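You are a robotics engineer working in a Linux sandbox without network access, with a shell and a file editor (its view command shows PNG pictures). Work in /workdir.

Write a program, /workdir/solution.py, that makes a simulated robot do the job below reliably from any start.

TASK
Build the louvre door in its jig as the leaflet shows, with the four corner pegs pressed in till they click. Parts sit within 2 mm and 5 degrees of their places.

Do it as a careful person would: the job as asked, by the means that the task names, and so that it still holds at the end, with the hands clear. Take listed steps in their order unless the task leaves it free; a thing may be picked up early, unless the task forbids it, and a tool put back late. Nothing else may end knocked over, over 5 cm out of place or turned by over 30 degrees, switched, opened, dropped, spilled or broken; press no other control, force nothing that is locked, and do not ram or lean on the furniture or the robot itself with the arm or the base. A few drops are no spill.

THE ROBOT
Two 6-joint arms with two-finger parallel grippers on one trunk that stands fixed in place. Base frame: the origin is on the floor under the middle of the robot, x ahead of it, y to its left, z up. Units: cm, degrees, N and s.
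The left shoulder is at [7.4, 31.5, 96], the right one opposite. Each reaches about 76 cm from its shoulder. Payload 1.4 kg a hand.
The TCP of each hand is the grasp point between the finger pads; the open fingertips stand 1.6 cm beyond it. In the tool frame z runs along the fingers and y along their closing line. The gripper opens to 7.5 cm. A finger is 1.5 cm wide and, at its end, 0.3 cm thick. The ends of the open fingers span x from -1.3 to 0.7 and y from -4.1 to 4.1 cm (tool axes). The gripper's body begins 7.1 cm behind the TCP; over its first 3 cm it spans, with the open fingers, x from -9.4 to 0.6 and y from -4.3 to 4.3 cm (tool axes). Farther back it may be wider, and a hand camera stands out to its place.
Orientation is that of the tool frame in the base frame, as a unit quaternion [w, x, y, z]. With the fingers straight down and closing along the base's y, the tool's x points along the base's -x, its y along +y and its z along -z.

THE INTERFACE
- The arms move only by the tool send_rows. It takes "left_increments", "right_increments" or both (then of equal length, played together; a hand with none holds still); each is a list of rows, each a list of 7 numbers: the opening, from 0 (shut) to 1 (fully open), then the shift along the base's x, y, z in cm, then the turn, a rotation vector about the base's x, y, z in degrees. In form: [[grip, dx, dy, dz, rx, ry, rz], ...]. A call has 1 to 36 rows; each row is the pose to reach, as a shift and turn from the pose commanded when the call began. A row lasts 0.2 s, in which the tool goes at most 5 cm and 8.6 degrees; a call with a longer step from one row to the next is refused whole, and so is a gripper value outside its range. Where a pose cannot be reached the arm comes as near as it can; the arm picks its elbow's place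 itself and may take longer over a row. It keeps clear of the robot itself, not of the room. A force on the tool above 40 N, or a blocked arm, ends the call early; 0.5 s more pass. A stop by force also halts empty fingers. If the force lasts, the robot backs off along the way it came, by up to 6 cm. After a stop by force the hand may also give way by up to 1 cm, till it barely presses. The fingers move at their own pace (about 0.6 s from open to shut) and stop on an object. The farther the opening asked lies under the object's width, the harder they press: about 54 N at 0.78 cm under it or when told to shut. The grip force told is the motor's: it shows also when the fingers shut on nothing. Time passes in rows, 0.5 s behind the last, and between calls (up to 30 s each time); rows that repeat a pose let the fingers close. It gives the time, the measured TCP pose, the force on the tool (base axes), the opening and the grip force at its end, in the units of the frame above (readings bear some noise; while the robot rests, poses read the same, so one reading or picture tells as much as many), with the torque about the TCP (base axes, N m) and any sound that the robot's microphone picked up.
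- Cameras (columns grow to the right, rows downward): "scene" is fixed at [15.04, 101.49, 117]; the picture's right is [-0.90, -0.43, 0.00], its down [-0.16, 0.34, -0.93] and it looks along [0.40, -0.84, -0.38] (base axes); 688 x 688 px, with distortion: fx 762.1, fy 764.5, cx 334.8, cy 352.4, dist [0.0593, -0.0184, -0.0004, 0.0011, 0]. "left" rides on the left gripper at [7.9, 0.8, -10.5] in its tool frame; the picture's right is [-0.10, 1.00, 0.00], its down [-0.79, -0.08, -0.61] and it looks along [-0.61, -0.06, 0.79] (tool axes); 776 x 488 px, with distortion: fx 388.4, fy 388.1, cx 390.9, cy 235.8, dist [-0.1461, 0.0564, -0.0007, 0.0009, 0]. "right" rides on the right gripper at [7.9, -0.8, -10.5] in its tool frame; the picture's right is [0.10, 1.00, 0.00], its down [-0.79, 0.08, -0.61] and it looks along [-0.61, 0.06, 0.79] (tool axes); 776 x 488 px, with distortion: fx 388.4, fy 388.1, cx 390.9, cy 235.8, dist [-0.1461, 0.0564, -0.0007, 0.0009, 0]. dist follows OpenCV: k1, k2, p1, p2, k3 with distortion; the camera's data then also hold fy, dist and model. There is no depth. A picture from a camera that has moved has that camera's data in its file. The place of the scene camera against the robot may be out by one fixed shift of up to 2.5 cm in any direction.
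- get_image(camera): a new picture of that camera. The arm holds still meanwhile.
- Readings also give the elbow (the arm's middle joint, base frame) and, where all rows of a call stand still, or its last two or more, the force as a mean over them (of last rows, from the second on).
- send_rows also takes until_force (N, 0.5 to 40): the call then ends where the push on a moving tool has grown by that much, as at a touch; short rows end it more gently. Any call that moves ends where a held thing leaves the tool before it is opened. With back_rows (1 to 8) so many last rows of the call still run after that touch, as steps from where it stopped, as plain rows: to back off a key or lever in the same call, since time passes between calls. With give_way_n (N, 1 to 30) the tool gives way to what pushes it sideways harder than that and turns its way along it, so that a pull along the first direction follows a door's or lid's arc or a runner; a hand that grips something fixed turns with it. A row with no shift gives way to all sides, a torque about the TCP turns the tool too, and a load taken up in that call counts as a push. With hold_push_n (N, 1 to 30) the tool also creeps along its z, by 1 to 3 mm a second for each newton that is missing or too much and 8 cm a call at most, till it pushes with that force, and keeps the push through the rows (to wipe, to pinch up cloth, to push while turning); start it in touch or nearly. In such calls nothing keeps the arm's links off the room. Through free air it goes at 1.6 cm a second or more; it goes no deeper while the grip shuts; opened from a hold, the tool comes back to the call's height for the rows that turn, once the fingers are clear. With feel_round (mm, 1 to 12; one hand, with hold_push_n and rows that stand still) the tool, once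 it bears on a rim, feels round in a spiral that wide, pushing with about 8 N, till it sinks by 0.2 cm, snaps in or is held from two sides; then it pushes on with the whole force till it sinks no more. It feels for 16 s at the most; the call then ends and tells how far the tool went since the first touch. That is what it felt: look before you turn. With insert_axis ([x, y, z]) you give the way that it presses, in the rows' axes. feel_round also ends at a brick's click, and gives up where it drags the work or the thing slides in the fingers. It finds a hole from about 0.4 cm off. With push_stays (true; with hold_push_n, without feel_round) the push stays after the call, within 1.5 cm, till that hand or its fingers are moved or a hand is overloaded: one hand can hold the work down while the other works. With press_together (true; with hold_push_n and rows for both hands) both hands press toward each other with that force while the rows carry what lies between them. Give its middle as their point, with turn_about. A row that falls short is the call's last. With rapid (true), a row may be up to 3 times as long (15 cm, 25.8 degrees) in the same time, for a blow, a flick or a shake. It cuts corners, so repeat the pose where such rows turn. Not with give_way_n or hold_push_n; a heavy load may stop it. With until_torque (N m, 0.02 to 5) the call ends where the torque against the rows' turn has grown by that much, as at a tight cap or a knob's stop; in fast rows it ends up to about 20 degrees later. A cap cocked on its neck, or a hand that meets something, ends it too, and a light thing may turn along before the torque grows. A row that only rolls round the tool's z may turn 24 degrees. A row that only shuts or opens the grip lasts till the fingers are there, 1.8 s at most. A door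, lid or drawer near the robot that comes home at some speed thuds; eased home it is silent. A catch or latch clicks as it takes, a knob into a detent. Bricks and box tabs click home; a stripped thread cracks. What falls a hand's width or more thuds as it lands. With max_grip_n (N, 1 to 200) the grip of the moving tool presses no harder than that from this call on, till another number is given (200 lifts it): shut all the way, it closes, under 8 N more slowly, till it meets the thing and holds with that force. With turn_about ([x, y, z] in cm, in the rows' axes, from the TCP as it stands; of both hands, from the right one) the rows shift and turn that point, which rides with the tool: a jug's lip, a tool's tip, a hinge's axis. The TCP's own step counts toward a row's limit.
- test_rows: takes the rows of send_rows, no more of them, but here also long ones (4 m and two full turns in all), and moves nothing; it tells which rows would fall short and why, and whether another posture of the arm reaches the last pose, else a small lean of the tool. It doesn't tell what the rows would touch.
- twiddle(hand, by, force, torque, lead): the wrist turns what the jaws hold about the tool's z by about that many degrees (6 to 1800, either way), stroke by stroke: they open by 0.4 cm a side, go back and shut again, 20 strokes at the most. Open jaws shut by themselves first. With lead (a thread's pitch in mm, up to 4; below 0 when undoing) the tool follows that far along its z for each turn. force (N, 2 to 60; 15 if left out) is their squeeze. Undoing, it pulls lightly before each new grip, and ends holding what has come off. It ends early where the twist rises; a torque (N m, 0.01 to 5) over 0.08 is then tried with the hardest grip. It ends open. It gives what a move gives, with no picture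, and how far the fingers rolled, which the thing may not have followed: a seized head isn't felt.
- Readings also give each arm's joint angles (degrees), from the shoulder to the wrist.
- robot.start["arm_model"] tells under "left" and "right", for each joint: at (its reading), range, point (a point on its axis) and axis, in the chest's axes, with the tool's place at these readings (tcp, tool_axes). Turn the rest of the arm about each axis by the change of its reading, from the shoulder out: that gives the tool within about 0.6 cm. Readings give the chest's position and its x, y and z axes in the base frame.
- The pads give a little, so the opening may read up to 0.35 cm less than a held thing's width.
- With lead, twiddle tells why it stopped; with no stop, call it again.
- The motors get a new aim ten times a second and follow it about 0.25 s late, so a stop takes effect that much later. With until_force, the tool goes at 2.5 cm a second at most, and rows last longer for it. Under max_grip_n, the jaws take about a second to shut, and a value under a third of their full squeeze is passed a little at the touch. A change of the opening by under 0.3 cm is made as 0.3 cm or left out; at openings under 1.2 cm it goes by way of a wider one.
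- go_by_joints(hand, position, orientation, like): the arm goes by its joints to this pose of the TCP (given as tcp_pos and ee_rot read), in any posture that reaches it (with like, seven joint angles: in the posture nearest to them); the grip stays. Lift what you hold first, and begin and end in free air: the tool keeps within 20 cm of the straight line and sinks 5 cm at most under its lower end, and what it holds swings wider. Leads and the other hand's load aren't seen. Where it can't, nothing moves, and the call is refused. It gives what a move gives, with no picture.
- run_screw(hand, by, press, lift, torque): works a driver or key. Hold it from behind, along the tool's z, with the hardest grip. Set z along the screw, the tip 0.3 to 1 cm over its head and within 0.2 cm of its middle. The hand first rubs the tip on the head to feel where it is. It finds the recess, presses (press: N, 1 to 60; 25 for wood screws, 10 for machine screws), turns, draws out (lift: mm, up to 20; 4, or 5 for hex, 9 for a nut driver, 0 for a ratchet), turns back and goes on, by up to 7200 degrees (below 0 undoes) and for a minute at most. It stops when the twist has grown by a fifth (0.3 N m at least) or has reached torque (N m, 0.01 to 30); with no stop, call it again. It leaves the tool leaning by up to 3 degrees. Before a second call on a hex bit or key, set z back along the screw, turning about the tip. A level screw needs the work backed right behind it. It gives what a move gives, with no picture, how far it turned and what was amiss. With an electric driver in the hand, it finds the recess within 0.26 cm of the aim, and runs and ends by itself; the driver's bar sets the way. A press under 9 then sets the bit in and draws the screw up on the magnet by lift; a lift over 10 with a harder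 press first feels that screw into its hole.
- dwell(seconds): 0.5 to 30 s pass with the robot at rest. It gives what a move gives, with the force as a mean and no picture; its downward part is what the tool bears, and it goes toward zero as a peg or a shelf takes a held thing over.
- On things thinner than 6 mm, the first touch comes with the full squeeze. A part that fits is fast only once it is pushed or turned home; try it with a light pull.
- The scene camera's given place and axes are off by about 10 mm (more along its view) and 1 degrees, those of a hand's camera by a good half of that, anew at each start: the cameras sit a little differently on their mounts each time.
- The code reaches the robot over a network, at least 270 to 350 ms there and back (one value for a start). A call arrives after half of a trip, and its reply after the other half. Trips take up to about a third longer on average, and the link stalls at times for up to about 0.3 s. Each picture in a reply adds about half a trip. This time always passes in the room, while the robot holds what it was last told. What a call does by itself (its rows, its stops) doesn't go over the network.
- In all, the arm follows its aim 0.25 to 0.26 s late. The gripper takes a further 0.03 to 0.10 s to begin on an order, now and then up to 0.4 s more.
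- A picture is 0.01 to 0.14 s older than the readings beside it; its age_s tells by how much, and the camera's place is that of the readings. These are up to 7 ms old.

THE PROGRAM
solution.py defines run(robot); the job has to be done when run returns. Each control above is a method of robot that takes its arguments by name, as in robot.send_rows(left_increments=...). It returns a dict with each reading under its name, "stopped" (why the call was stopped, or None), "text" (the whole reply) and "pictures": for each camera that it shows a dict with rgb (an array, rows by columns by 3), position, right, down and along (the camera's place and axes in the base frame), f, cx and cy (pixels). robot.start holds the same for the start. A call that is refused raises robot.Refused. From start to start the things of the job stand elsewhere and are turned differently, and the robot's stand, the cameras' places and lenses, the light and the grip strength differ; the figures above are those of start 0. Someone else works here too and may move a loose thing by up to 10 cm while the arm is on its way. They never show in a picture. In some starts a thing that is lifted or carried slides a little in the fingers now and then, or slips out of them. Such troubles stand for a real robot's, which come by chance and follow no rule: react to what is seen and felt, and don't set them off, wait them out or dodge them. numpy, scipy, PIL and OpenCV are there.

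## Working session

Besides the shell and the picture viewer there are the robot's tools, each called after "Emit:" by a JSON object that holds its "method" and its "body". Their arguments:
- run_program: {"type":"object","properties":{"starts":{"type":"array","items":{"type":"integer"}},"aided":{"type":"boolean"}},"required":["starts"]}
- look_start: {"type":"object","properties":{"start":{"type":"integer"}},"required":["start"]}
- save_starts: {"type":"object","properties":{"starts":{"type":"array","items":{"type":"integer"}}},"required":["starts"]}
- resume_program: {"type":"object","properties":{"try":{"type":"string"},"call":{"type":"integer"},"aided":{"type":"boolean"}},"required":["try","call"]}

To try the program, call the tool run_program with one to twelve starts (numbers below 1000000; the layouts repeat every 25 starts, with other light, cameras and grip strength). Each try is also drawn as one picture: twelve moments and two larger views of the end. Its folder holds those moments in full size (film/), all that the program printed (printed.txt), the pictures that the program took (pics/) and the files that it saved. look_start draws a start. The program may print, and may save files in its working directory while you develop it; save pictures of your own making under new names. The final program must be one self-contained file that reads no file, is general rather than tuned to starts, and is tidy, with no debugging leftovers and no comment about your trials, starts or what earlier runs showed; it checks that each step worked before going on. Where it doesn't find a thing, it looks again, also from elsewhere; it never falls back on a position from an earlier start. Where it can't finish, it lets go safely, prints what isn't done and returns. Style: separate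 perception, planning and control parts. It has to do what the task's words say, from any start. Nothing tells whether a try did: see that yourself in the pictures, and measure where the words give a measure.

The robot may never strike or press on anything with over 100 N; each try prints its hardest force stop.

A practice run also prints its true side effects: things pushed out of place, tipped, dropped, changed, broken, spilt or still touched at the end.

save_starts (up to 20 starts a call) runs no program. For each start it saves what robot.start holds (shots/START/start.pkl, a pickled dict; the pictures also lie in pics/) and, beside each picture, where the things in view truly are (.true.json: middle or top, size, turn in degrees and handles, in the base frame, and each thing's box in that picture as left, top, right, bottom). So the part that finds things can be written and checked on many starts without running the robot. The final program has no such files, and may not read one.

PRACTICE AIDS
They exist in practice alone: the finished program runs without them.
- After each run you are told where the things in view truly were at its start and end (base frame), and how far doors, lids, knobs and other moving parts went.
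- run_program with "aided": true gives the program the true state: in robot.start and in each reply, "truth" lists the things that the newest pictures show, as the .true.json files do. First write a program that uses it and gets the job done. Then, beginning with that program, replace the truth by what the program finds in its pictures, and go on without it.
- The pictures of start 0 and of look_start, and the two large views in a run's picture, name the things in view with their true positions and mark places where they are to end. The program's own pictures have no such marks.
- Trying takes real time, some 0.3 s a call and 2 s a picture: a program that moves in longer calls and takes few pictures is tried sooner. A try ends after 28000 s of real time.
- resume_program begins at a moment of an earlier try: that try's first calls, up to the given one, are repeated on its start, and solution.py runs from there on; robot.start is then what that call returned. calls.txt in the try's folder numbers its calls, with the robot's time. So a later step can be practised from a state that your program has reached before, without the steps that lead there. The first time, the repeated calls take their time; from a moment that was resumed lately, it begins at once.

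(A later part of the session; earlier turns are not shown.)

```bash
cd /workdir && cat src/k_job.py src/e_scene.py
```

```text
# ======================================================================================
# The job
# ======================================================================================

class Job:
    def __init__(self, robot):
        self.rig = Rig(robot)
        self.scene, self.scout = self.rig.scene, Scout(self.rig)
        self.handler = Handler(self.rig, self.scout)

    def keep_jig_in_reach(self, seat):
        goal = working_place(self.scene, self.scout.first_jig, seat)
        if jig_miss(self.scene.jig, goal) > 1.6:
            self.handler.shift_jig(goal)

    def fetch(self, seat):
        """Take up a part for this seat."""
        plan = plan_next(self.scene, seat)
        if plan is None:
            self.scout.survey_anew(seat.kind)
            plan = plan_next(self.scene, seat)
        if plan is None:
            raise Trouble(f"there is no {seat.kind.name} in reach")
        LOG("==", seat.name, plan.hand, "cost", round(plan.cost, 1), "to seat" if plan.seat else "to hand" if plan.target is None else "to rest", plan.part.pose[:3, 3], "roll", plan.roll, "held", plan.held[:3, 3], plan.held[:3, 0])  # dev
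        self.handler.pick(plan)

    def looks_at(self, seat, view):
        """This picture, if any, and then more of them from round the seat."""
        hand = view.hand if view else HANDS[int((self.scene.jig @ seat.pose)[1, 3] < 0)]
        yield from [view] if view else []
        for yaw in (-40, -85, 0):
            yield self.rig.look_at(hand, (self.scene.jig @ seat.pose)[:3, 3], 20 if seat.kind is PEG else 26, yaw * SIDE[hand], 15)

    def inspect(self, seat, first_view=None):
        """See how the part in this seat sits; one that has gone astray counts as loose again."""
        scene, kind, amiss = self.scene, seat.kind, []
        for view in self.looks_at(seat, first_view):
            jig = scene.sight_jig(view) if view is first_view else self.scout.sight_jig(view)
            fit = None if jig is None else scene.sight_in_seat(view, jig, seat)
            LOG(f"  RESULT {seat.name} v{view.number}", fit and (fit.count, round(fit.share, 2), to_twist(inverse(seat.turned_like(seat.nominal, fit.pose)) @ fit.pose), round(seat.height_of(fit.pose), 2)))  # dev
            if fit and seat.height_of(fit.pose) < (0.45 if kind is SLAT and view is first_view else 0.25):
                return seat.note(fit.pose)
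            amiss += [fit] if fit else []
            if len(amiss) > 1 and amiss[0].share + amiss[1].share > 1.4:
                break
        seat.taken, seat.presses = None, 0
        if not amiss:
            raise Lost(kind, (scene.jig @ seat.pose)[:3, 3])
        fit = max(amiss, key=lambda fit: fit.merit)
        scene.add(Part(kind, scene.jig @ fit.pose, fit.cov))
        raise Trouble(f"the {seat.name} does not sit right")

    def advance(self, seat, sure):
        """Do the next thing that this seat needs."""
        self.keep_jig_in_reach(seat)
        if seat.taken is None:
            if self.scene.load is None:
                self.fetch(seat)
            if self.scene.load.target is None:
                self.handler.hand_over(seat)
            elif self.scene.load.seat is None:
                self.handler.relay(sure)
            else:
                self.inspect(seat, self.handler.insert(sure))
                seat.done = seat.kind is not PEG
        elif seat.kind is PEG:
            view, clicked = self.handler.press(seat.taken[:3, 3] + (0, 0, PegShape.HALF))
            seat.presses += 1
            self.inspect(seat, view)
            seat.done = clicked or seat.presses > 1 and seat.taken[2, 3] < 2.2
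        else:
            self.inspect(seat)
            seat.done = True

    def fill(self, seat):
        """Work on this seat till its part is home; what goes wrong is cleared up and tried anew."""
        troubles = 0
        for _ in range(20):
            if seat.done:
                return
            try:
                try:
                    self.advance(seat, sure=troubles > 0)
                except Trouble:
                    if self.scene.load:
                        self.handler.check_load()
                    raise
            except Lost as lost:
                LOG("LOST", lost, lost.near)  # dev
                self.scout.search(lost.kind, lost.near)
            except Trouble as trouble:
                LOG("TROUBLE", trouble)  # dev
                troubles += 1
                if troubles > 5:
                    raise
        raise Trouble(f"the {seat.name} is not in")

    def review(self, step):
        """Look over the parts of a step once more; those that this picture does not bear out count as not done."""
        scene = self.scene
        hand = min(self.rig.busy, default="left")
        view = self.rig.look_at(hand, scene.jig[:3, 3] - (2, 0, 0), 32, -20 * SIDE[hand], 10)
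        jig = scene.sight_jig(view)
        for seat in step:
            fit = None if jig is None else scene.sight_in_seat(view, jig, seat)
            LOG(f"  review {seat.name} v{view.number}", fit and (fit.count, round(fit.share, 2), round(seat.height_of(fit.pose), 2)))  # dev
            seat.done = fit is not None and seat.height_of(fit.pose) < 0.3

    def build(self):
        if self.scout.first_jig is None:  # dev
            self.scout.calibrate()
            for hand in ("right", "left"):
                self.scout.survey(hand)
        for step in self.scene.steps:
            if all(seat.done for seat in step) and step is not self.scene.steps[-1]: continue  # dev
            for seat in step:
                if not seat.done: checkpoint(self)  # dev
                self.fill(seat)
            if step[0].kind is not PEG:
                self.review(step)
                for seat in step:
                    self.fill(seat)

    def finish(self):
        """Put down what is still held, and take the hands away."""
        with contextlib.suppress(Trouble):
            if self.scene.load:
                self.handler.put_back()
        with contextlib.suppress(Trouble):
            if self.scene.load:
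                self.handler.lay_down(spare_place(self.scene, self.scene.load))
        for hand in HANDS:
            with contextlib.suppress(Trouble):
                self.rig.park(hand)


def run(robot):
    job = Job(robot)
    try:
        job.build()
    except Trouble as trouble:
        print(f"Stopped: {trouble}.")
    finally:
        job.finish()
    undone = [seat.name for seat in job.scene.seats if not seat.done]
    print("Not done: " + ", ".join(undone) if undone else "The louvre door is built.")


# ======================================================================================
# Perception: the jig and the parts on the bench
# ======================================================================================

JIG = jig_shape()
CHEST = Blocks.box((-15, -43.8, 79), (16.3, 43.8, 85.2))
ARM_NOISE = spread(0.08, 0.08, 0.08, 0.15, 0.15, 0.15)
PLAY = spread(0.03, 0.03, 0.01, 0.05, 0.03, 0.15)


class Scene:
    """What is known about the bench."""

    def __init__(self, calibration):
        self.calibration, self.parts, self.steps = calibration, [], leaflet_steps()
        self.load, self.vacant, self.failed_grips = None, None, []
        self.fixtures = CHEST + Blocks.box((0, -120, 60), (120, 120, BENCH))
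        self.red_at_foot = 0.0

    @property
    def jig(self):
        return self.calibration.jig()

    @property
    def seats(self):
        return list(itertools.chain(*self.steps))

    def door(self, without=None):
        """The jig with the parts in it as one shape."""
        shape = Shape()
        shape.include(JIG, np.eye(4))
        for seat in self.seats:
            if seat.taken is not None and seat is not without:
                shape.include(seat.kind.shape, seat.taken)
        return shape

    def keep_off_leaflet(self):
        """The leaflet leans back on a stand behind the jig."""
        foot = shift(self.jig[0, 3] + 19.5, self.jig[1, 3], BENCH) @ turn(y=24)
        self.fixtures += Blocks.box((0, -22, -1), (12, 22, 32), foot)

    def loose(self, *without):
        return sum((part.blocks for part in self.parts if part not in without), Blocks())

    def obstacles(self, *without):
        return self.fixtures + self.door().blocks.moved(self.jig) + self.loose(*without)

    def known(self, kind):
        return [part for part in self.parts if part.kind is kind]

    def missing(self, kind):
        return kind.count - len(self.known(kind)) - sum(seat.kind is kind and seat.taken is not None for seat in self.seats)

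    def arm_doubt(self, view, place):
        """Covariance of a pose in a picture that stems from the arm, as a twist about that pose."""
        if view.doubt is None:
            view.doubt = self.calibration.tool_spread(view.hand, backward(view.hand, view.reading)) + 2 * ARM_NOISE
        return carry_spread(view.doubt, inverse(place) @ view.tool)

    # ---- the jig

    def find_jig(self, view, expected=()):
        """Search the whole picture for the jig."""
        self.calibration.hold_jig()
        colour = is_jig_green if self.steps[0][0].taken is None else is_jig_or_door
        guesses = [guess @ turn(z=90 * round((heading(self.jig) - heading(guess)) / 90))
                   for guess in itertools.islice(propose([view], (16.1, 13.3), colour, JIG_FLOOR), 3)]
        fits = [locate(view, self.door(), guess, self.arm_doubt(view, guess) + spread(2.5, 2.5, 0.1, 0.1, 0.1, 5),
                       self.hiding(view), searches=3, enough=0.76) for guess in [*guesses, *expected]]
        LOG("    find jig", [(fit.count, round(fit.share, 2), fit.pose[:2, 3].round(1).tolist()) for fit in fits])  # dev
        fits = [fit for fit in fits if fit.share > 0.6 and fit.count > 90]
        if not fits:
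            return None
        fit = max(fits, key=lambda fit: fit.merit)
        self.calibration.forget_jig(fit.pose)
        return self.learn(view, fit)

    def hiding(self, view):
        """What may hide the door in this picture."""
        load = self.load
        held = load.part.kind.shape.blocks.moved(view.tool @ load.held) if load and load.hand == view.hand else Blocks()
        return held + self.loose() + CHEST

    def sight_jig(self, view, least_share=0.5):
        """The jig's pose as this picture shows it, or None."""
        self.calibration.loosen_jig(0.04, 0.08)
        fit = locate(view, self.door(), self.jig, self.arm_doubt(view, self.jig), self.hiding(view), enough=0.72)
        LOG(f"    door v{view.number} n={fit.count} s={fit.share:.2f}", to_twist(inverse(view.tool) @ self.jig @ inverse(fit.pose) @ view.tool))  # dev
        if fit.share < least_share or fit.count < 30:
            return None
        return self.learn(view, fit)

    def learn(self, view, fit):
        tool_in_jig = inverse(fit.pose) @ view.tool
        cov = carry_spread(2 * np.linalg.inv(fit.information + 0.1 * np.eye(6)), inverse(tool_in_jig)) + ARM_NOISE
        self.calibration.learn(view.hand, backward(view.hand, view.reading), tool_in_jig, cov)
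        view.tool = self.calibration.truly(view.hand, view.reading)
        return view.tool @ inverse(tool_in_jig)

    def weigh_corners(self, view, jig):
        """Gather evidence on which end of the jig has the red corners."""
        for end, side in itertools.product(BOTH, BOTH):
            points = apply(jig, [(end * 15.3, side * y, 1.0) for y in (9.5, 10.3, 11.0)]
                           + [(end * x, side * 12.3, 1.0) for x in (12.5, 13.3, 14.0)])
            red, green, _ = view.colours(points[view.shows(points)]).T
            self.red_at_foot -= end * np.sum((red - green) / (red + green + 1) - 0.2)

    def sight_seated(self, view, jig, seat, guess, cov):
        """Fit a part that lies in the jig; the poses are in the jig's frame."""
        fit = locate(view, seat.kind.shape, jig @ guess, cov, self.hiding(view) + self.door(seat).blocks.moved(jig))
        fit.pose = inverse(jig) @ fit.pose
        return fit

    def sight_in_seat(self, view, jig, seat):
        """The fit of the part that was put into this seat, or None."""
        kind = seat.kind
        covs = [spread(0.8, 0.08, 0.08, 0.01, 2, 2)] if kind is PEG else \
            [spread(0.12, 0.1, 0.15, 1, 0.6, 0.5), spread(0.5, 0.4, 0.8, 5, 3, 2)]
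        fits = [self.sight_seated(view, jig, seat, seat.taken, cov) for cov in covs]
        fit = fits[0] if fits[0].merit > 0.8 * fits[-1].merit else fits[-1]
        return fit if fit.share > kind.least_share and fit.count > 12 else None

    def sight_guides(self, view, jig, seat):
        """The parts that lead another one in have some play in the jig."""
        for guide in seat.guides:
            fit = self.sight_seated(view, jig, guide, guide.taken, PLAY)
            if fit.share > 0.6:
                guide.taken = level(fit.pose, guide.nominal[2, 3])

    # ---- loose parts

    def follow(self, part, views, others):
        """Correct a part's pose by each picture that shows it; gives its pose as the last of them shows it."""
        def cover(view):
            return (view.shows(part.spine) / np.linalg.norm(part.spine - view.camera[:3, 3], axis=1)).mean()

        shown = None
        for view in sorted((view for view in views if cover(view) > 0.003), key=cover, reverse=True)[:4]:
            total = part.cov + self.arm_doubt(view, part.pose)
            fit = locate(view, part.kind.shape, part.pose, total, others, searches=1 + 2 * (len(views) == 1))
            move = to_twist(inverse(part.pose) @ fit.pose)
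            coloured = part.kind.coloured(view, fit.pose, others) if len(views) > 1 else 1.0
            part.hits += coloured * fit.count - move @ np.linalg.solve(total, move)
            part.seen += len(fit.seen)
            if coloured * fit.share > 0.4 and fit.count > 12:
                gain, shown = part.cov @ np.linalg.inv(total), fit
                part.pose = part.pose @ from_twist(gain @ move)
                part.cov, part.looks = part.cov - gain @ (total - fit.cov) @ gain.T, part.looks + 1
            elif part.seen > 100 and part.share < 0.3:
                break
        return shown

    def sight_close(self, view, part, others):
        """The part's pose as a picture from just above it shows it, or None."""
        kind, cov = part.kind, part.cov + self.arm_doubt(view, part.pose)
        narrow, wide = (cov + spread(share * kind.size[0], *[aside] * 2, 0, 0, 0) for share, aside in ((0.07, 0.05), (0.3, 0.3)))
        fit, _ = locate_either(view, kind.shape, part.pose, narrow, wide, others)
        LOG(f"    part v{view.number}", fit.count, round(fit.share, 2), to_twist(inverse(part.pose) @ fit.pose))  # dev
        return fit.pose if fit.share > min(kind.least_share, 0.6) - 0.05 and fit.count > 12 else None

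    def candidates(self, views, kinds, rolls, heights, count, one_by_one):
        """Parts of these like kinds, rolled about their length by one of these angles, that the pictures may show."""
        first, others = kinds[0], self.obstacles()
        length, width, depth = np.take(first.size, [0, 2, 1] if rolls[0] % 180 else [0, 1, 2])
        cov = spread(0.1 * length + 0.3, 0.3, *first.askew, 1 + 10 / length)
        clear = []
        for height, group in itertools.product(heights, [[view] for view in views] if one_by_one else [views]):
            tops = (top for top in propose(group, (min(length, 11.2), width), first.has_colour, height)
                    if others.distance(top[None, :3, 3])[0] > 0.2 + 0.6 * (first is SLAT))
            for top in itertools.islice(tops, count):
                tries = [Part(kind, top @ shift(z=-depth) @ turn(z=yaw) @ turn(x=roll), carry_spread(cov, turn(x=-roll)))
                         for kind in kinds for roll in rolls for yaw in ((0,) if kind.symmetries[1:] else (0, 180))]
                if not any(map(tries[0].overlaps, clear)):
                    for part in tries:
                        self.follow(part, views, others)
                    best = max(tries, key=lambda part: part.merit)
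                    if best.share > first.least_share + 0.15 and best.looks >= 2:
                        clear.append(best)
                    yield best

    def likely(self, views, kinds, rolls, heights, one_by_one):
        """The candidates for the missing parts of these kinds, best first, as long as any is missing."""
        missing = sum(map(self.missing, kinds))
        found = self.candidates(views, kinds, rolls, heights, missing + 3, one_by_one) if missing else ()
        for part in sorted(found, key=lambda part: -part.merit):
            if self.missing(part.kind) > 0 and not any(part.overlaps(other) for other in self.parts):
                yield part

    def add(self, part):
        """Note a loose part; it cannot be inside what it lies on."""
        up = np.abs(part.pose[2, :3])
        depth = PegShape.RADIUS if part.kind is PEG and up[0] < 0.7 else np.min(part.kind.size / np.maximum(up, 1e-6))
        below = part.pose[:3, 3] - np.outer(np.arange(0, depth, 0.02), UP)
        part.pose = shift(z=0.02 * np.sum(self.obstacles().distance(below) < 0)) @ part.pose
        self.parts.append(part)
        LOG(f"  found {part.kind.name} {part.pose[:3, 3]} yaw {heading(part.pose):.0f} tilt {tilt(part.pose):.0f} share {part.share:.2f}")  # dev

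    def discover(self, views, kinds, rolls, heights):
        """Note the parts of these kinds that are still missing and that the pictures show."""
        for one_by_one in (False, True):
            for part in self.likely(views, kinds, rolls, heights, one_by_one):
                if part.share > part.kind.least_share and part.looks >= 2:
                    self.add(part)

    def discover_stray(self, views, kind):
        """Look for a part of this kind on any of the things that it may have come to lie on."""
        before = len(self.parts)
        supports = np.array([BENCH, TRAY_TOP, 76.0, JIG_FLOOR + PANEL, 77.7, JIG_FLOOR + DOOR_TOP])
        for rolls, height in kind.lies:
            if len(self.parts) == before:
                self.discover(views, (kind,), rolls, supports + height)
        for part in self.parts[before:]:
            part.sought = True
        return len(self.parts) > before

    # ---- the part in the hand

    def sight_load(self, view):
        """Correct the held part's pose in the tool frame; tells whether it has slid in the fingers."""
        kind, held = self.load.part.kind, self.load.held
        wobble = 3 if kind is STRIP else 0.7
        steady, loose = (carry_spread(cov, inverse(held) @ shift(z=1.0))
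                         for cov in (spread(0.16, 0.04, 0.1, 0.5, 0.6, 0.5), spread(0.5, 0.04, 0.5, wobble, 7, wobble)))
        fit, slid = locate_either(view, kind.shape, view.tool @ held, steady, loose, handicap={SLAT: 10, PEG: 5}.get(kind, 1))
        LOG(f"    held v{view.number} n={fit.count} s={fit.share:.2f}", to_twist(inverse(held) @ inverse(view.tool) @ fit.pose), "SLID" * slid)  # dev
        if fit.share > 0.4:
            self.load.held = inverse(view.tool) @ fit.pose
        return slid
```

```bash
cd /workdir && cat src/f_planning.py
```

```text
# ======================================================================================
# Planning: clearances, routes, viewpoints
# ======================================================================================

HOVER, DRAW_BACK = 4.5, 10.0
FINGERTIPS = shift(z=FINGER_TIP)
UNDER_CHEST = CHEST + CHEST.moved(shift(z=-4.5))


def pointing(yaw=0.0, pitch=0.0, roll=0.0):
    """Fingers down with the camera on the -x side; a positive pitch lowers the camera's side."""
    return turn(z=yaw) @ turn(x=roll) @ turn(y=180 - pitch)


@functools.cache
def gripper_cloud(opening):
    """Balls that cover the gripper, its camera and the wrist: x, y, z and radius, in the tool frame."""
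    balls = []
    along, rear, thick = np.array(FINGER_SECTIONS)[::-1].T
    for z in (1.6, 1.1, 0.6, 0.0, -0.6, -1.2, -2, -3, -4, -5, -6.1):
        back, out = np.interp(z, along, rear), np.interp(z, along, thick)
        balls += [(x, side * (opening / 2 + y), z, 0.05 * (FINGER_TIP - z))
                  for x in np.linspace(back, FINGER_FRONT, 4) for y in (0, out) for side in BOTH]
    balls += [(x, y, z, 0.7) for x in (0.4, -3, -6, -9.2) for y in (-4.2, 0, 4.2) for z in (-7.2, -10)]
    balls += [(-4.4, 0, -13, 3.6), (-4.4, 0, -17, 5.5), (1, 0, -12, 1.0), (4.5, 0, -11.5, 1.2), (8.3, 0, -11, 2.1)]
    return np.array(balls)


def gripper_blocks(opening):
    """Boxes that cover the gripper, its camera and the wrist, in the tool frame."""
    blocks = Blocks.box((-9.6, -4.8, -22), (1, 4.8, -6.1)) + Blocks.box((0, -2, -13.5), (10.5, 2, -9))
    along, rear, thick = np.array(FINGER_SECTIONS)[::-1].T
    for side, z in itertools.product(BOTH, np.arange(-6.1, 1, 1.1)):
        blocks += Blocks.box((np.interp(z, along, rear), side * opening / 2, z),
                             (FINGER_FRONT, side * (opening / 2 + np.interp(z, along, thick)), z + 1.1))
    return blocks


def clearance(tool, opening, obstacles, load=None):
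    """The least gap between the obstacles and the gripper, or the points that it carries."""
    balls = gripper_cloud(round(opening, 1))
    if load is not None:
        balls = np.vstack([balls, np.c_[load, np.zeros(len(load))]])
    return (obstacles.near(tool[:3, 3], 26).distance(apply(tool, balls[:, :3])) - balls[:, 3]).min()


def working_gap(scene, hand, tool, opening, obstacles):
    """The clearance at a pose that is come to from above; the robot keeps off its chest by what its motors read."""
    gap = clearance(tool, opening, obstacles)
    if gap > 0 and clearance(tool, opening, UNDER_CHEST) < 4:
        return min(gap, clearance(scene.calibration.as_read(hand, tool), opening, UNDER_CHEST) - 0.8)
    return gap


def joint_path(hand, stations, step=3.5, swing=6.0):
    """Tool poses, one to a row, that pass through these joint angles."""
    path = []
    for start, end in zip(stations, stations[1:]):
        probes = [forward(hand, joints) for joints in np.linspace(start, end, 7)]
        moves = np.array([to_twist(inverse(a) @ b) for a, b in zip(probes, probes[1:])])
        rows = 6 * max(np.linalg.norm(moves[:, :3], axis=1).max() / step,
                       np.linalg.norm(moves[:, 3:], axis=1).max() / swing)
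        path += [forward(hand, joints) for joints in np.linspace(start, end, int(rows) + 2)[1:]]
    return path


def routes(hand, start, end):
    """Ways from one pose to another, from the shortest to the widest."""
    def raised(tool, height, inward):
        joints = backward(hand, shift(z=height) @ tool)
        joints += np.array([0, -1, 1, 0, 0, 0]) * (inward + max(0, 28 - joints[2]) / 2)
        return np.clip(joints, JOINT_LOW + 2, JOINT_HIGH - 2)

    first, last = backward(hand, start), backward(hand, end)
    yield joint_path(hand, [first, last])
    for height, inward in ((2, 0), (4, 0), (7, 0), (5, 6), (10, 0), (10, 10), (14, 20)):
        yield joint_path(hand, [first, raised(start, height, inward), raised(end, height, inward), last])


def viewpoints(target, distance, yaw, pitch=0.0, roll=0.0):
    """Tool poses whose camera sees the target above the fingertips, from the wanted one outward."""
    options = sorted(itertools.product(range(0, -181, -15), BOTH, range(-30, 51, 5), (1, 0.85, 0.7, 1.2)),
                     key=lambda o: (o[0] / 35) ** 2 + ((o[2] - pitch) / 15) ** 2 + ((o[3] - 1) / 0.2) ** 2)
    for aside, side, dip, share in options:
        eye_line = shift(*(share * distance * rot(y=-22) @ (0, 0, -1) - (7.9, 0, -10.5)))
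        yield pose(target) @ pointing(yaw + side * aside, dip, roll) @ eye_line


# ======================================================================================
# Planning: how to take a part so that it can be put where it is wanted
# ======================================================================================

@dataclasses.dataclass
class Plan:
    cost: float
    hand: str
    part: Part
    held: np.ndarray        # the part's pose in the tool frame
    width: float
    opening: float
    roll: float             # of the fingers against the part, as they meet it
    target: np.ndarray = None  # the part's pose in the jig's frame; none if it is to be handed over
    seat: Seat = None       # none if the part is only to be laid down
    has_slid: bool = False

    @property
    def points(self):
        return apply(self.held, np.vstack([self.part.kind.corners, self.part.kind.shape.points[::3]]))


def rest_frames(part):
    """Frames in the part whose z points up and whose y crosses it, each with the half width and the half height."""
    length, width, depth = part.kind.size
    if part.kind is not PEG:
        quarter = max(range(4), key=lambda k: (part.pose @ turn(x=90 * k))[2, 2] + 0.3 * (k == 0))
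        return [(part.pose @ turn(x=90 * quarter) @ end, *((depth, width) if quarter % 2 else (width, depth)))
                for end in END_FOR_END]
    if abs(part.pose[2, 0]) > 0.7:
        return [(pose(part.pose[:3, 3], rot(z=yaw)), width, length) for yaw in range(0, 360, 15)]
    lying = part.pose @ turn(x=np.degrees(np.arctan2(-part.pose[2, 1], part.pose[2, 2])))
    return [(lying @ turn(z=yaw), length if yaw % 180 else width, depth) for yaw in range(0, 360, 90)]


def grip_choices(kind, width, height, for_seat):
    """The pitches, the slants (roll and yaw) and the shifts along the part with which it may be met.

    A slat or a peg may be met at a slant; it turns square to the fingers as they shut.
    A lying peg is stood up by taking it with the hand leaning one way, and leaning the hand the other way.
    """
    pitches, square = range(-40, 41, 5), [(0, 0)]
    if kind is not PEG:
        rolls = (0, 10, -10, 20, -20, 27, -27, 33, -33) if width < 0.4 else (0,)
        flat_slat = kind is SLAT and width > 0.4
        return () if flat_slat and for_seat else pitches, [(roll, 0) for roll in rolls], (0, -1.5, -3, -4.5, 1.2)
    if height > 1:
        return pitches, square, (0,)
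    if for_seat:
        return (37, 41, 45) if width < 1 else (), square, (0.45,)
    if width > 1:
        return range(-30, 31, 5), square, (0, 0.35, -0.35)
    return pitches, list(itertools.product((0, 12, -12, 24, -24), (0, 25, -25))), (0, 0.8, -0.8)


def grips(part, for_seat):
    """Ways to take the part from above.

    Each entry is one pose of the part in the shut fingers, with its width and the ways to come by it: cost, tool pose, roll.
    """
    kind = part.kind
    for frame, width, height in rest_frames(part):
        pitches, slants, changes = grip_choices(kind, width, height, for_seat)
        lowest = max(height - kind.grip_depth, 0.03 - height)
        ground = frame[2, 3] - height - (width * abs(frame[2, 1]) if kind is STRIP else 0)
        pivot = frame @ shift(z=0 if kind is PEG else (lowest + height) / 2)
        swings = np.array([pivot @ turn(z=yaw) @ turn(x=roll) @ inverse(pivot) for roll, yaw in slants])
        tips = np.array([(x, y * (width + 0.7), FINGER_TIP, 1) for x in (FINGER_FRONT, FINGER_REAR) for y in BOTH])
        for pitch, change in itertools.product(pitches, changes):
            corner = max(FINGER_FRONT * np.sin(np.radians(pitch)), FINGER_REAR * np.sin(np.radians(pitch)))
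            square = frame @ shift(-kind.grip_offset - change, 0, lowest + corner) @ pointing(0, pitch) @ inverse(FINGERTIPS)
            tools = swings @ square
            tools[:, 2, 3] += np.maximum(0, ground + 0.03 - (tools[:, 2] @ tips.T).min(1))
            cost = ((pitch + 5) / 20) ** 2 + (change / min(1.5, kind.size[0] / 2.5)) ** 2 + (kind is PEG and width > 1)
            if kind is PEG and for_seat and height < 1:
                cost = (45 - pitch) / 8
            yield inverse(square) @ part.pose, 2 * width, cost + np.abs(slants) @ (1 / 4, 1 / 6), tools, np.array(slants)[:, 0]


def reach_costs(calibration, hand, tools):
    """The cost of working near the joints' limits at these poses and just above them."""
    room = np.minimum(calibration.room(hand, tools), calibration.room(hand, shift(z=3) @ tools))
    stretch = np.linalg.norm(tools[..., :3, 3] - arm_base(hand), axis=-1) / 300
    return np.where((room > 3) & (tools[..., 2, 2] < -0.5), (np.maximum(14 - room, 0) / 5) ** 2 + stretch, np.inf)


def gap_cost(gap):
    return np.inf if gap < 0.02 else 8 * max(0, 0.45 - gap)


def picks(scene, part, hand, for_seat, obstacles):
    """For each pose of the part in the shut fingers, the best way to come by it; the plans have no target yet."""
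    for hold, width, costs, tools, rolls in grips(part, for_seat):
        costs, best = costs + reach_costs(scene.calibration, hand, tools), None
        for failed in scene.failed_grips:
            costs += 4 * np.exp(-np.square((tools - failed) / (0.35, 0.35, 0.35, 3)).sum((1, 2)))
        for k in np.argsort(costs):
            if costs[k] >= (best.cost if best else np.inf):
                break
            gaps = [(working_gap(scene, hand, tools[k], width + 2 * margin, obstacles), margin) for margin in (0.7, 0.5, 0.3)]
            gap, margin = max(gaps, key=lambda entry: min(entry[0] + 0.1, entry[1]))
            if (cost := costs[k] + gap_cost(gap)) < (best.cost if best else np.inf):
                best = Plan(cost, hand, part, inverse(tools[k]) @ part.pose, width, width + 2 * margin, rolls[k])
        if best:
            yield best, hold


def best_delivery(scene, hand, options, targets, extras, seat, obstacles, limit=np.inf):
    """The best of these ways to take a part, with the best of these poses in the jig's frame to bring it to; or None."""
    if not options:
        return None
    best, places = None, np.array(targets)[None] @ inverse(np.array([hold for _, hold in options]))[:, None]
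    total = reach_costs(scene.calibration, hand, scene.jig @ places) / (2 if seat else 1)
    total += np.array([plan.cost for plan, _ in options])[:, None] + extras
    for k, t in np.transpose(np.unravel_index(np.argsort(total, None)[:3000], total.shape)):
        plan = options[k][0]
        if total[k, t] >= limit:
            break
        gap = working_gap(scene, hand, scene.jig @ places[k, t], plan.width + 0.6, obstacles)
        cost = total[k, t] + gap_cost(gap + 0.8 * (plan.part.kind is SLAT))
        if seat and cost < limit:
            cost += reach_costs(scene.calibration, hand, scene.jig @ seat.stations(places[k, t])[:2]).max()
        if cost < limit:
            best, limit = dataclasses.replace(plan, cost=cost, target=targets[t], seat=seat), cost
    return best


def best_plan(scene, part, targets, extras=0, seat=None, without=()):
    """The best way to move a part to one of these poses in the jig's frame with one grip, or None."""
    obstacles, best = scene.obstacles(part, *without), None
    for hand in HANDS:
        options = list(picks(scene, part, hand, seat is not None, obstacles))
        best = best_delivery(scene, hand, options, targets, extras, seat, obstacles, best.cost if best else np.inf) or best
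    return best


def plan_to_seat(scene, part, seat, without=()):
    """The camera comes very low when a lying peg is taken for its seat; only over the jig is that known to be safe.

    A strip that leans on its dowels can be held by a corner only.
    """
    risk = 12 * (part.kind is PEG and np.abs(inverse(scene.jig) @ part.pose)[:2, 3].max() > 14)
    risk += 10 * (part.kind is STRIP and tilt(part.pose) > 20)
    return best_plan(scene, part, seat.poses, risk, seat, without)


def meeting_costs(calibration, hand, tools):
    """The cost of meeting the other hand at these poses, from straight behind them and with the wrist on its own side."""
    room = np.minimum(calibration.room(hand, tools), calibration.room(hand, tools @ shift(z=-DRAW_BACK)))
    wrists = tools[:, :3, 3] - tools[:, :3, :3] @ WRIST_TO_TCP
    fine = (room > 6) & (wrists[:, 1] * SIDE[hand] > 7) & (wrists[:, 0] > 24) & (wrists[:, 2] > 92)
    return np.where(fine, (np.maximum(25 - room, 0) / 12) ** 2 + (1 + tools[:, 2, 2]) / 2, np.inf)


def plan_hand_over(scene, load, seat):
    """The other hand's plan to take a held part over in the air and bring it to this seat, or None."""
    kind, taker, giver = load.part.kind, OTHER[load.hand], gripper_blocks(load.width + 1.6)
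    places = np.tile(np.eye(4), (12000, 1, 1))
    places[:, :3, :3] = Rotation.random(len(places), random_state=0).as_matrix()
    places[:, :3, 3] = RANDOM.uniform((32, -5, 94), (44, 5, 100), (len(places), 3))
    giving = meeting_costs(scene.calibration, load.hand, places @ inverse(load.held))
    places, giving, options = places[giving < np.inf], giving[giving < np.inf], []
    for (grip, width, costs, _, _), same in itertools.product(grips(Part(kind, np.eye(4), None), True), kind.symmetries[::2]):
        hold = grip @ same
        gap = min(clearance(load.held @ inverse(hold) @ shift(z=-back), width + 1.8, giver) for back in (0, 2, HOVER))
        if costs[0] < 5 and gap > 0.5 and len(places):
            total = costs[0] + giving + meeting_costs(scene.calibration, taker, places @ inverse(hold)) + max(0, 1.5 - gap)
            options.append((Plan(total.min(), taker, Part(kind, places[total.argmin()], None), hold, width, width + 1.8, 0), hold))
    return best_delivery(scene, taker, options, seat.poses, 0, seat, scene.obstacles(load.part))


def plans_by_hand_over(scene, part, seat):
    """Ways to take a part so that the other hand can take it over."""
    for hand in HANDS:
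        options = sorted(picks(scene, part, hand, False, scene.obstacles(part)), key=lambda option: option[0].cost)
        for plan, hold in options[:12:4]:
            if onward := plan_hand_over(scene, dataclasses.replace(plan, held=hold), seat):
                yield dataclasses.replace(plan, cost=plan.cost + onward.cost + 3)
                break


def spare_place(scene, load):
    """A place to put down a part that has been handed over: where the first part lay."""
    kind = load.part.kind
    places = np.array([scene.vacant @ shift(x, 0, -kind.shape.points[:, 2].min()) @ turn(z=yaw) @ same
                       for x in (-5, 0, 5) for yaw in (0, 15, -15) for same in kind.symmetries])
    return places[np.argmin(reach_costs(scene.calibration, load.hand, places @ inverse(load.held)))]


def resting_places(kind):
    """Where a part can be laid down on the jig's panel for a new grip."""
    if kind is PEG:
        return [shift(x, y, PANEL + PegShape.RADIUS) @ turn(z=yaw)
                for x in (-6, -2, 2, 6) for y in (-3.5, 0, 3.5) for yaw in range(0, 180, 30)]
    if kind in (RAIL, LEFT_STILE, RIGHT_STILE):
        return [shift(x, y, PANEL + kind.size[2]) @ end
                for x in (0, 1.5, -1.5) for y in (0, 3.5, -3.5) for end in END_FOR_END[:3 - len(kind.symmetries)]]
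    return []


def ways_on(scene, seat):
    """The poses in which a part for this seat can be laid down, and the cost of the way on from each of them."""
    kind, others = seat.kind, scene.known(seat.kind)
    obstacles, ways = scene.obstacles(*others), []
    for place in resting_places(kind):
        resting = Part(kind, scene.jig @ place, None)
        if obstacles.distance(apply(shift(z=0.5) @ resting.pose, kind.corners)).min() > 0.35 \
                and (plan := plan_to_seat(scene, resting, seat, others)):
            ways += [(place @ same, plan.cost + 1.2) for same in kind.symmetries]
    return zip(*ways) if ways else ((), ())


def plan_next(scene, seat):
    """The cheapest move that brings one of the known parts to this seat, or on its way there."""
    parts = scene.known(seat.kind)
    for pushed_aside in ((), parts) if seat.kind is PEG else ((),):
        plans = [plan for part in parts if (plan := plan_to_seat(scene, part, seat, pushed_aside))]
        if parts and min((plan.cost for plan in plans), default=np.inf) > (6 if seat.kind is PEG else 2):
            targets, onward = ways_on(scene, seat)
            plans += [plan for part in parts if targets and (plan := best_plan(scene, part, targets, onward, None, pushed_aside))]
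        if seat.kind is not PEG and min((plan.cost for plan in plans), default=np.inf) > 9:
            plans += [plan for part in parts[:3] for plan in plans_by_hand_over(scene, part, seat)]
        if plans:
            return min(plans, key=lambda plan: plan.cost)
    return None


def centred(kind, held):
    """A part's pose in the tool frame once the fingers have shut on it."""
    across = max(held[:3, :3].T, key=lambda axis: abs(axis[1]))
    if kind is PEG and abs(held[1, 0]) < 0.7:
        across = np.cross(held[:3, 0], np.cross((0, 1, 0), held[:3, 0]))
    swing = Rotation.align_vectors([(0, 1, 0)], [across * np.sign(across[1])])[0].as_matrix()
    square = shift(z=1) @ pose(matrix=swing) @ shift(z=-1) @ held
    return shift(y=-square[1, 3]) @ square


# ======================================================================================
# Planning: pressing, and shifting the jig
# ======================================================================================

def press_poses(scene, point):
    """Hands and tool poses in the jig's frame, best first, whose shut fingertips bear on this point of it."""
    options = list(itertools.product(range(0, 360, 15), range(0, 46, 5)))
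    tools = np.array([shift(*point) @ pointing(yaw, pitch) @ inverse(FINGERTIPS) for yaw, pitch in options])
    costs = [((np.array(options)[:, 1] - 5) / 12) ** 2 + reach_costs(scene.calibration, hand, scene.jig @ tools)
             + reach_costs(scene.calibration, hand, shift(z=-4) @ scene.jig @ tools) for hand in HANDS]
    obstacles = scene.obstacles()
    for h, k in np.transpose(np.unravel_index(np.argsort(costs, None), np.shape(costs))):
        if costs[h][k] < np.inf and working_gap(scene, HANDS[h], shift(z=2) @ scene.jig @ tools[k], 0, obstacles) > 1.2:
            yield HANDS[h], tools[k]


def jig_handles(scene):
    """Where the jig can be held: frames in it whose y crosses the handle at the fingertips, and the handle's width."""
    stiles, rails, _, _, strips = scene.steps
    handles = [(shift(15.19 * end, 9.3 * side, 0.2) @ turn(z=90), 1.19) for end in BOTH for side in BOTH]
    handles += [(seat.taken @ shift(x, 0, 0.2), 3.6) for seat in stiles if seat.taken is not None for x in (-7, 0)]
    handles += [(seat.taken @ shift(z=z), 3.6) for seat in rails if seat.taken is not None for z in (-0.3, 0.5)]
    return [(frame @ end, width) for frame, width in handles for end in END_FOR_END]


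def working_place(scene, first_jig, seat):
    """The nearest place for the jig at which the arms reach this seat, and it can't tip over the bench's edge.

    Where the red corners are the far ones, the slats lean away from the robot: the jig is set askew for them.
    """
    x, y = scene.jig[:2, 3]
    square = 180 * round(heading(scene.jig) / 180)
    if square and seat.kind is SLAT:
        return shift(40.5, first_jig[1, 3] + 0.5, JIG_FLOOR) @ turn(z=square + 24)
    nearest, farthest = 36.7, min(39.8 + abs(y) / 3, 42.6)
    if seat.kind in (SLAT, STRIP) or seat.kind is PEG and (scene.jig @ seat.pose)[0, 3] < x:
        nearest = max([nearest, first_jig[0, 3] - 9] + [tray.pose[0, 3] - 9 for tray in scene.known(TRAY)])
    if seat.kind in (SLAT, STRIP):
        nearest, farthest = max(nearest, 39.6 * (seat.kind is SLAT)), 44
    return shift(max(min(x, farthest), nearest), y, JIG_FLOOR) @ turn(z=square + np.clip(heading(scene.jig) - square, -4, 4))


def jig_miss(place, goal):
    corners = [(16 * end, 13 * side, 0) for end in BOTH for side in BOTH]
    return np.linalg.norm(apply(place, corners) - apply(goal, corners), axis=1).max()


def plan_haul(scene, goal, hands):
    """The stroke that brings the jig nearest to the goal: hand, tool pose in the jig's frame, opening, last tool pose."""
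    obstacles, strokes = scene.obstacles(), []
    for (frame, width), pitch, share in itertools.product(jig_handles(scene), (0, -15, 15, 30), (1, 0.55)):
        tool = frame @ shift(z=0.012 * abs(pitch)) @ pointing(0, pitch) @ inverse(FINGERTIPS)
        start, end = scene.jig @ tool, between(scene.jig, goal, share) @ tool
        lever, way = np.cross((0, 0, 1), (start - scene.jig)[:3, 3]), (end - start)[:3, 3]
        slide = np.linalg.solve(np.eye(3) + np.outer(lever, lever) / 15 ** 2, way)
        yaw = np.degrees(lever @ slide / 15 ** 2)
        miss = jig_miss(shift(*slide) @ scene.jig @ turn(z=yaw), goal)
        strokes += [(miss + abs(pitch) / 40 - frame[2, 3] * (frame[2, 3] < 1.5) / 5
                     + reach_costs(scene.calibration, hand, np.array([start, end])).sum() / 3, hand, tool, width, end)
                    for hand in hands]
    for cost, hand, tool, width, end in sorted(strokes, key=lambda stroke: stroke[0]):
        for margin in (0.6, 0.25):
            if cost < np.inf and working_gap(scene, hand, scene.jig @ tool, width + 2 * margin, obstacles) > 0.05 \
                    and working_gap(scene, hand, end, width + 2 * margin, scene.fixtures) > 0.5:
                return hand, tool, width + 2 * margin, end
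    raise Trouble("the jig cannot be held anywhere")
```

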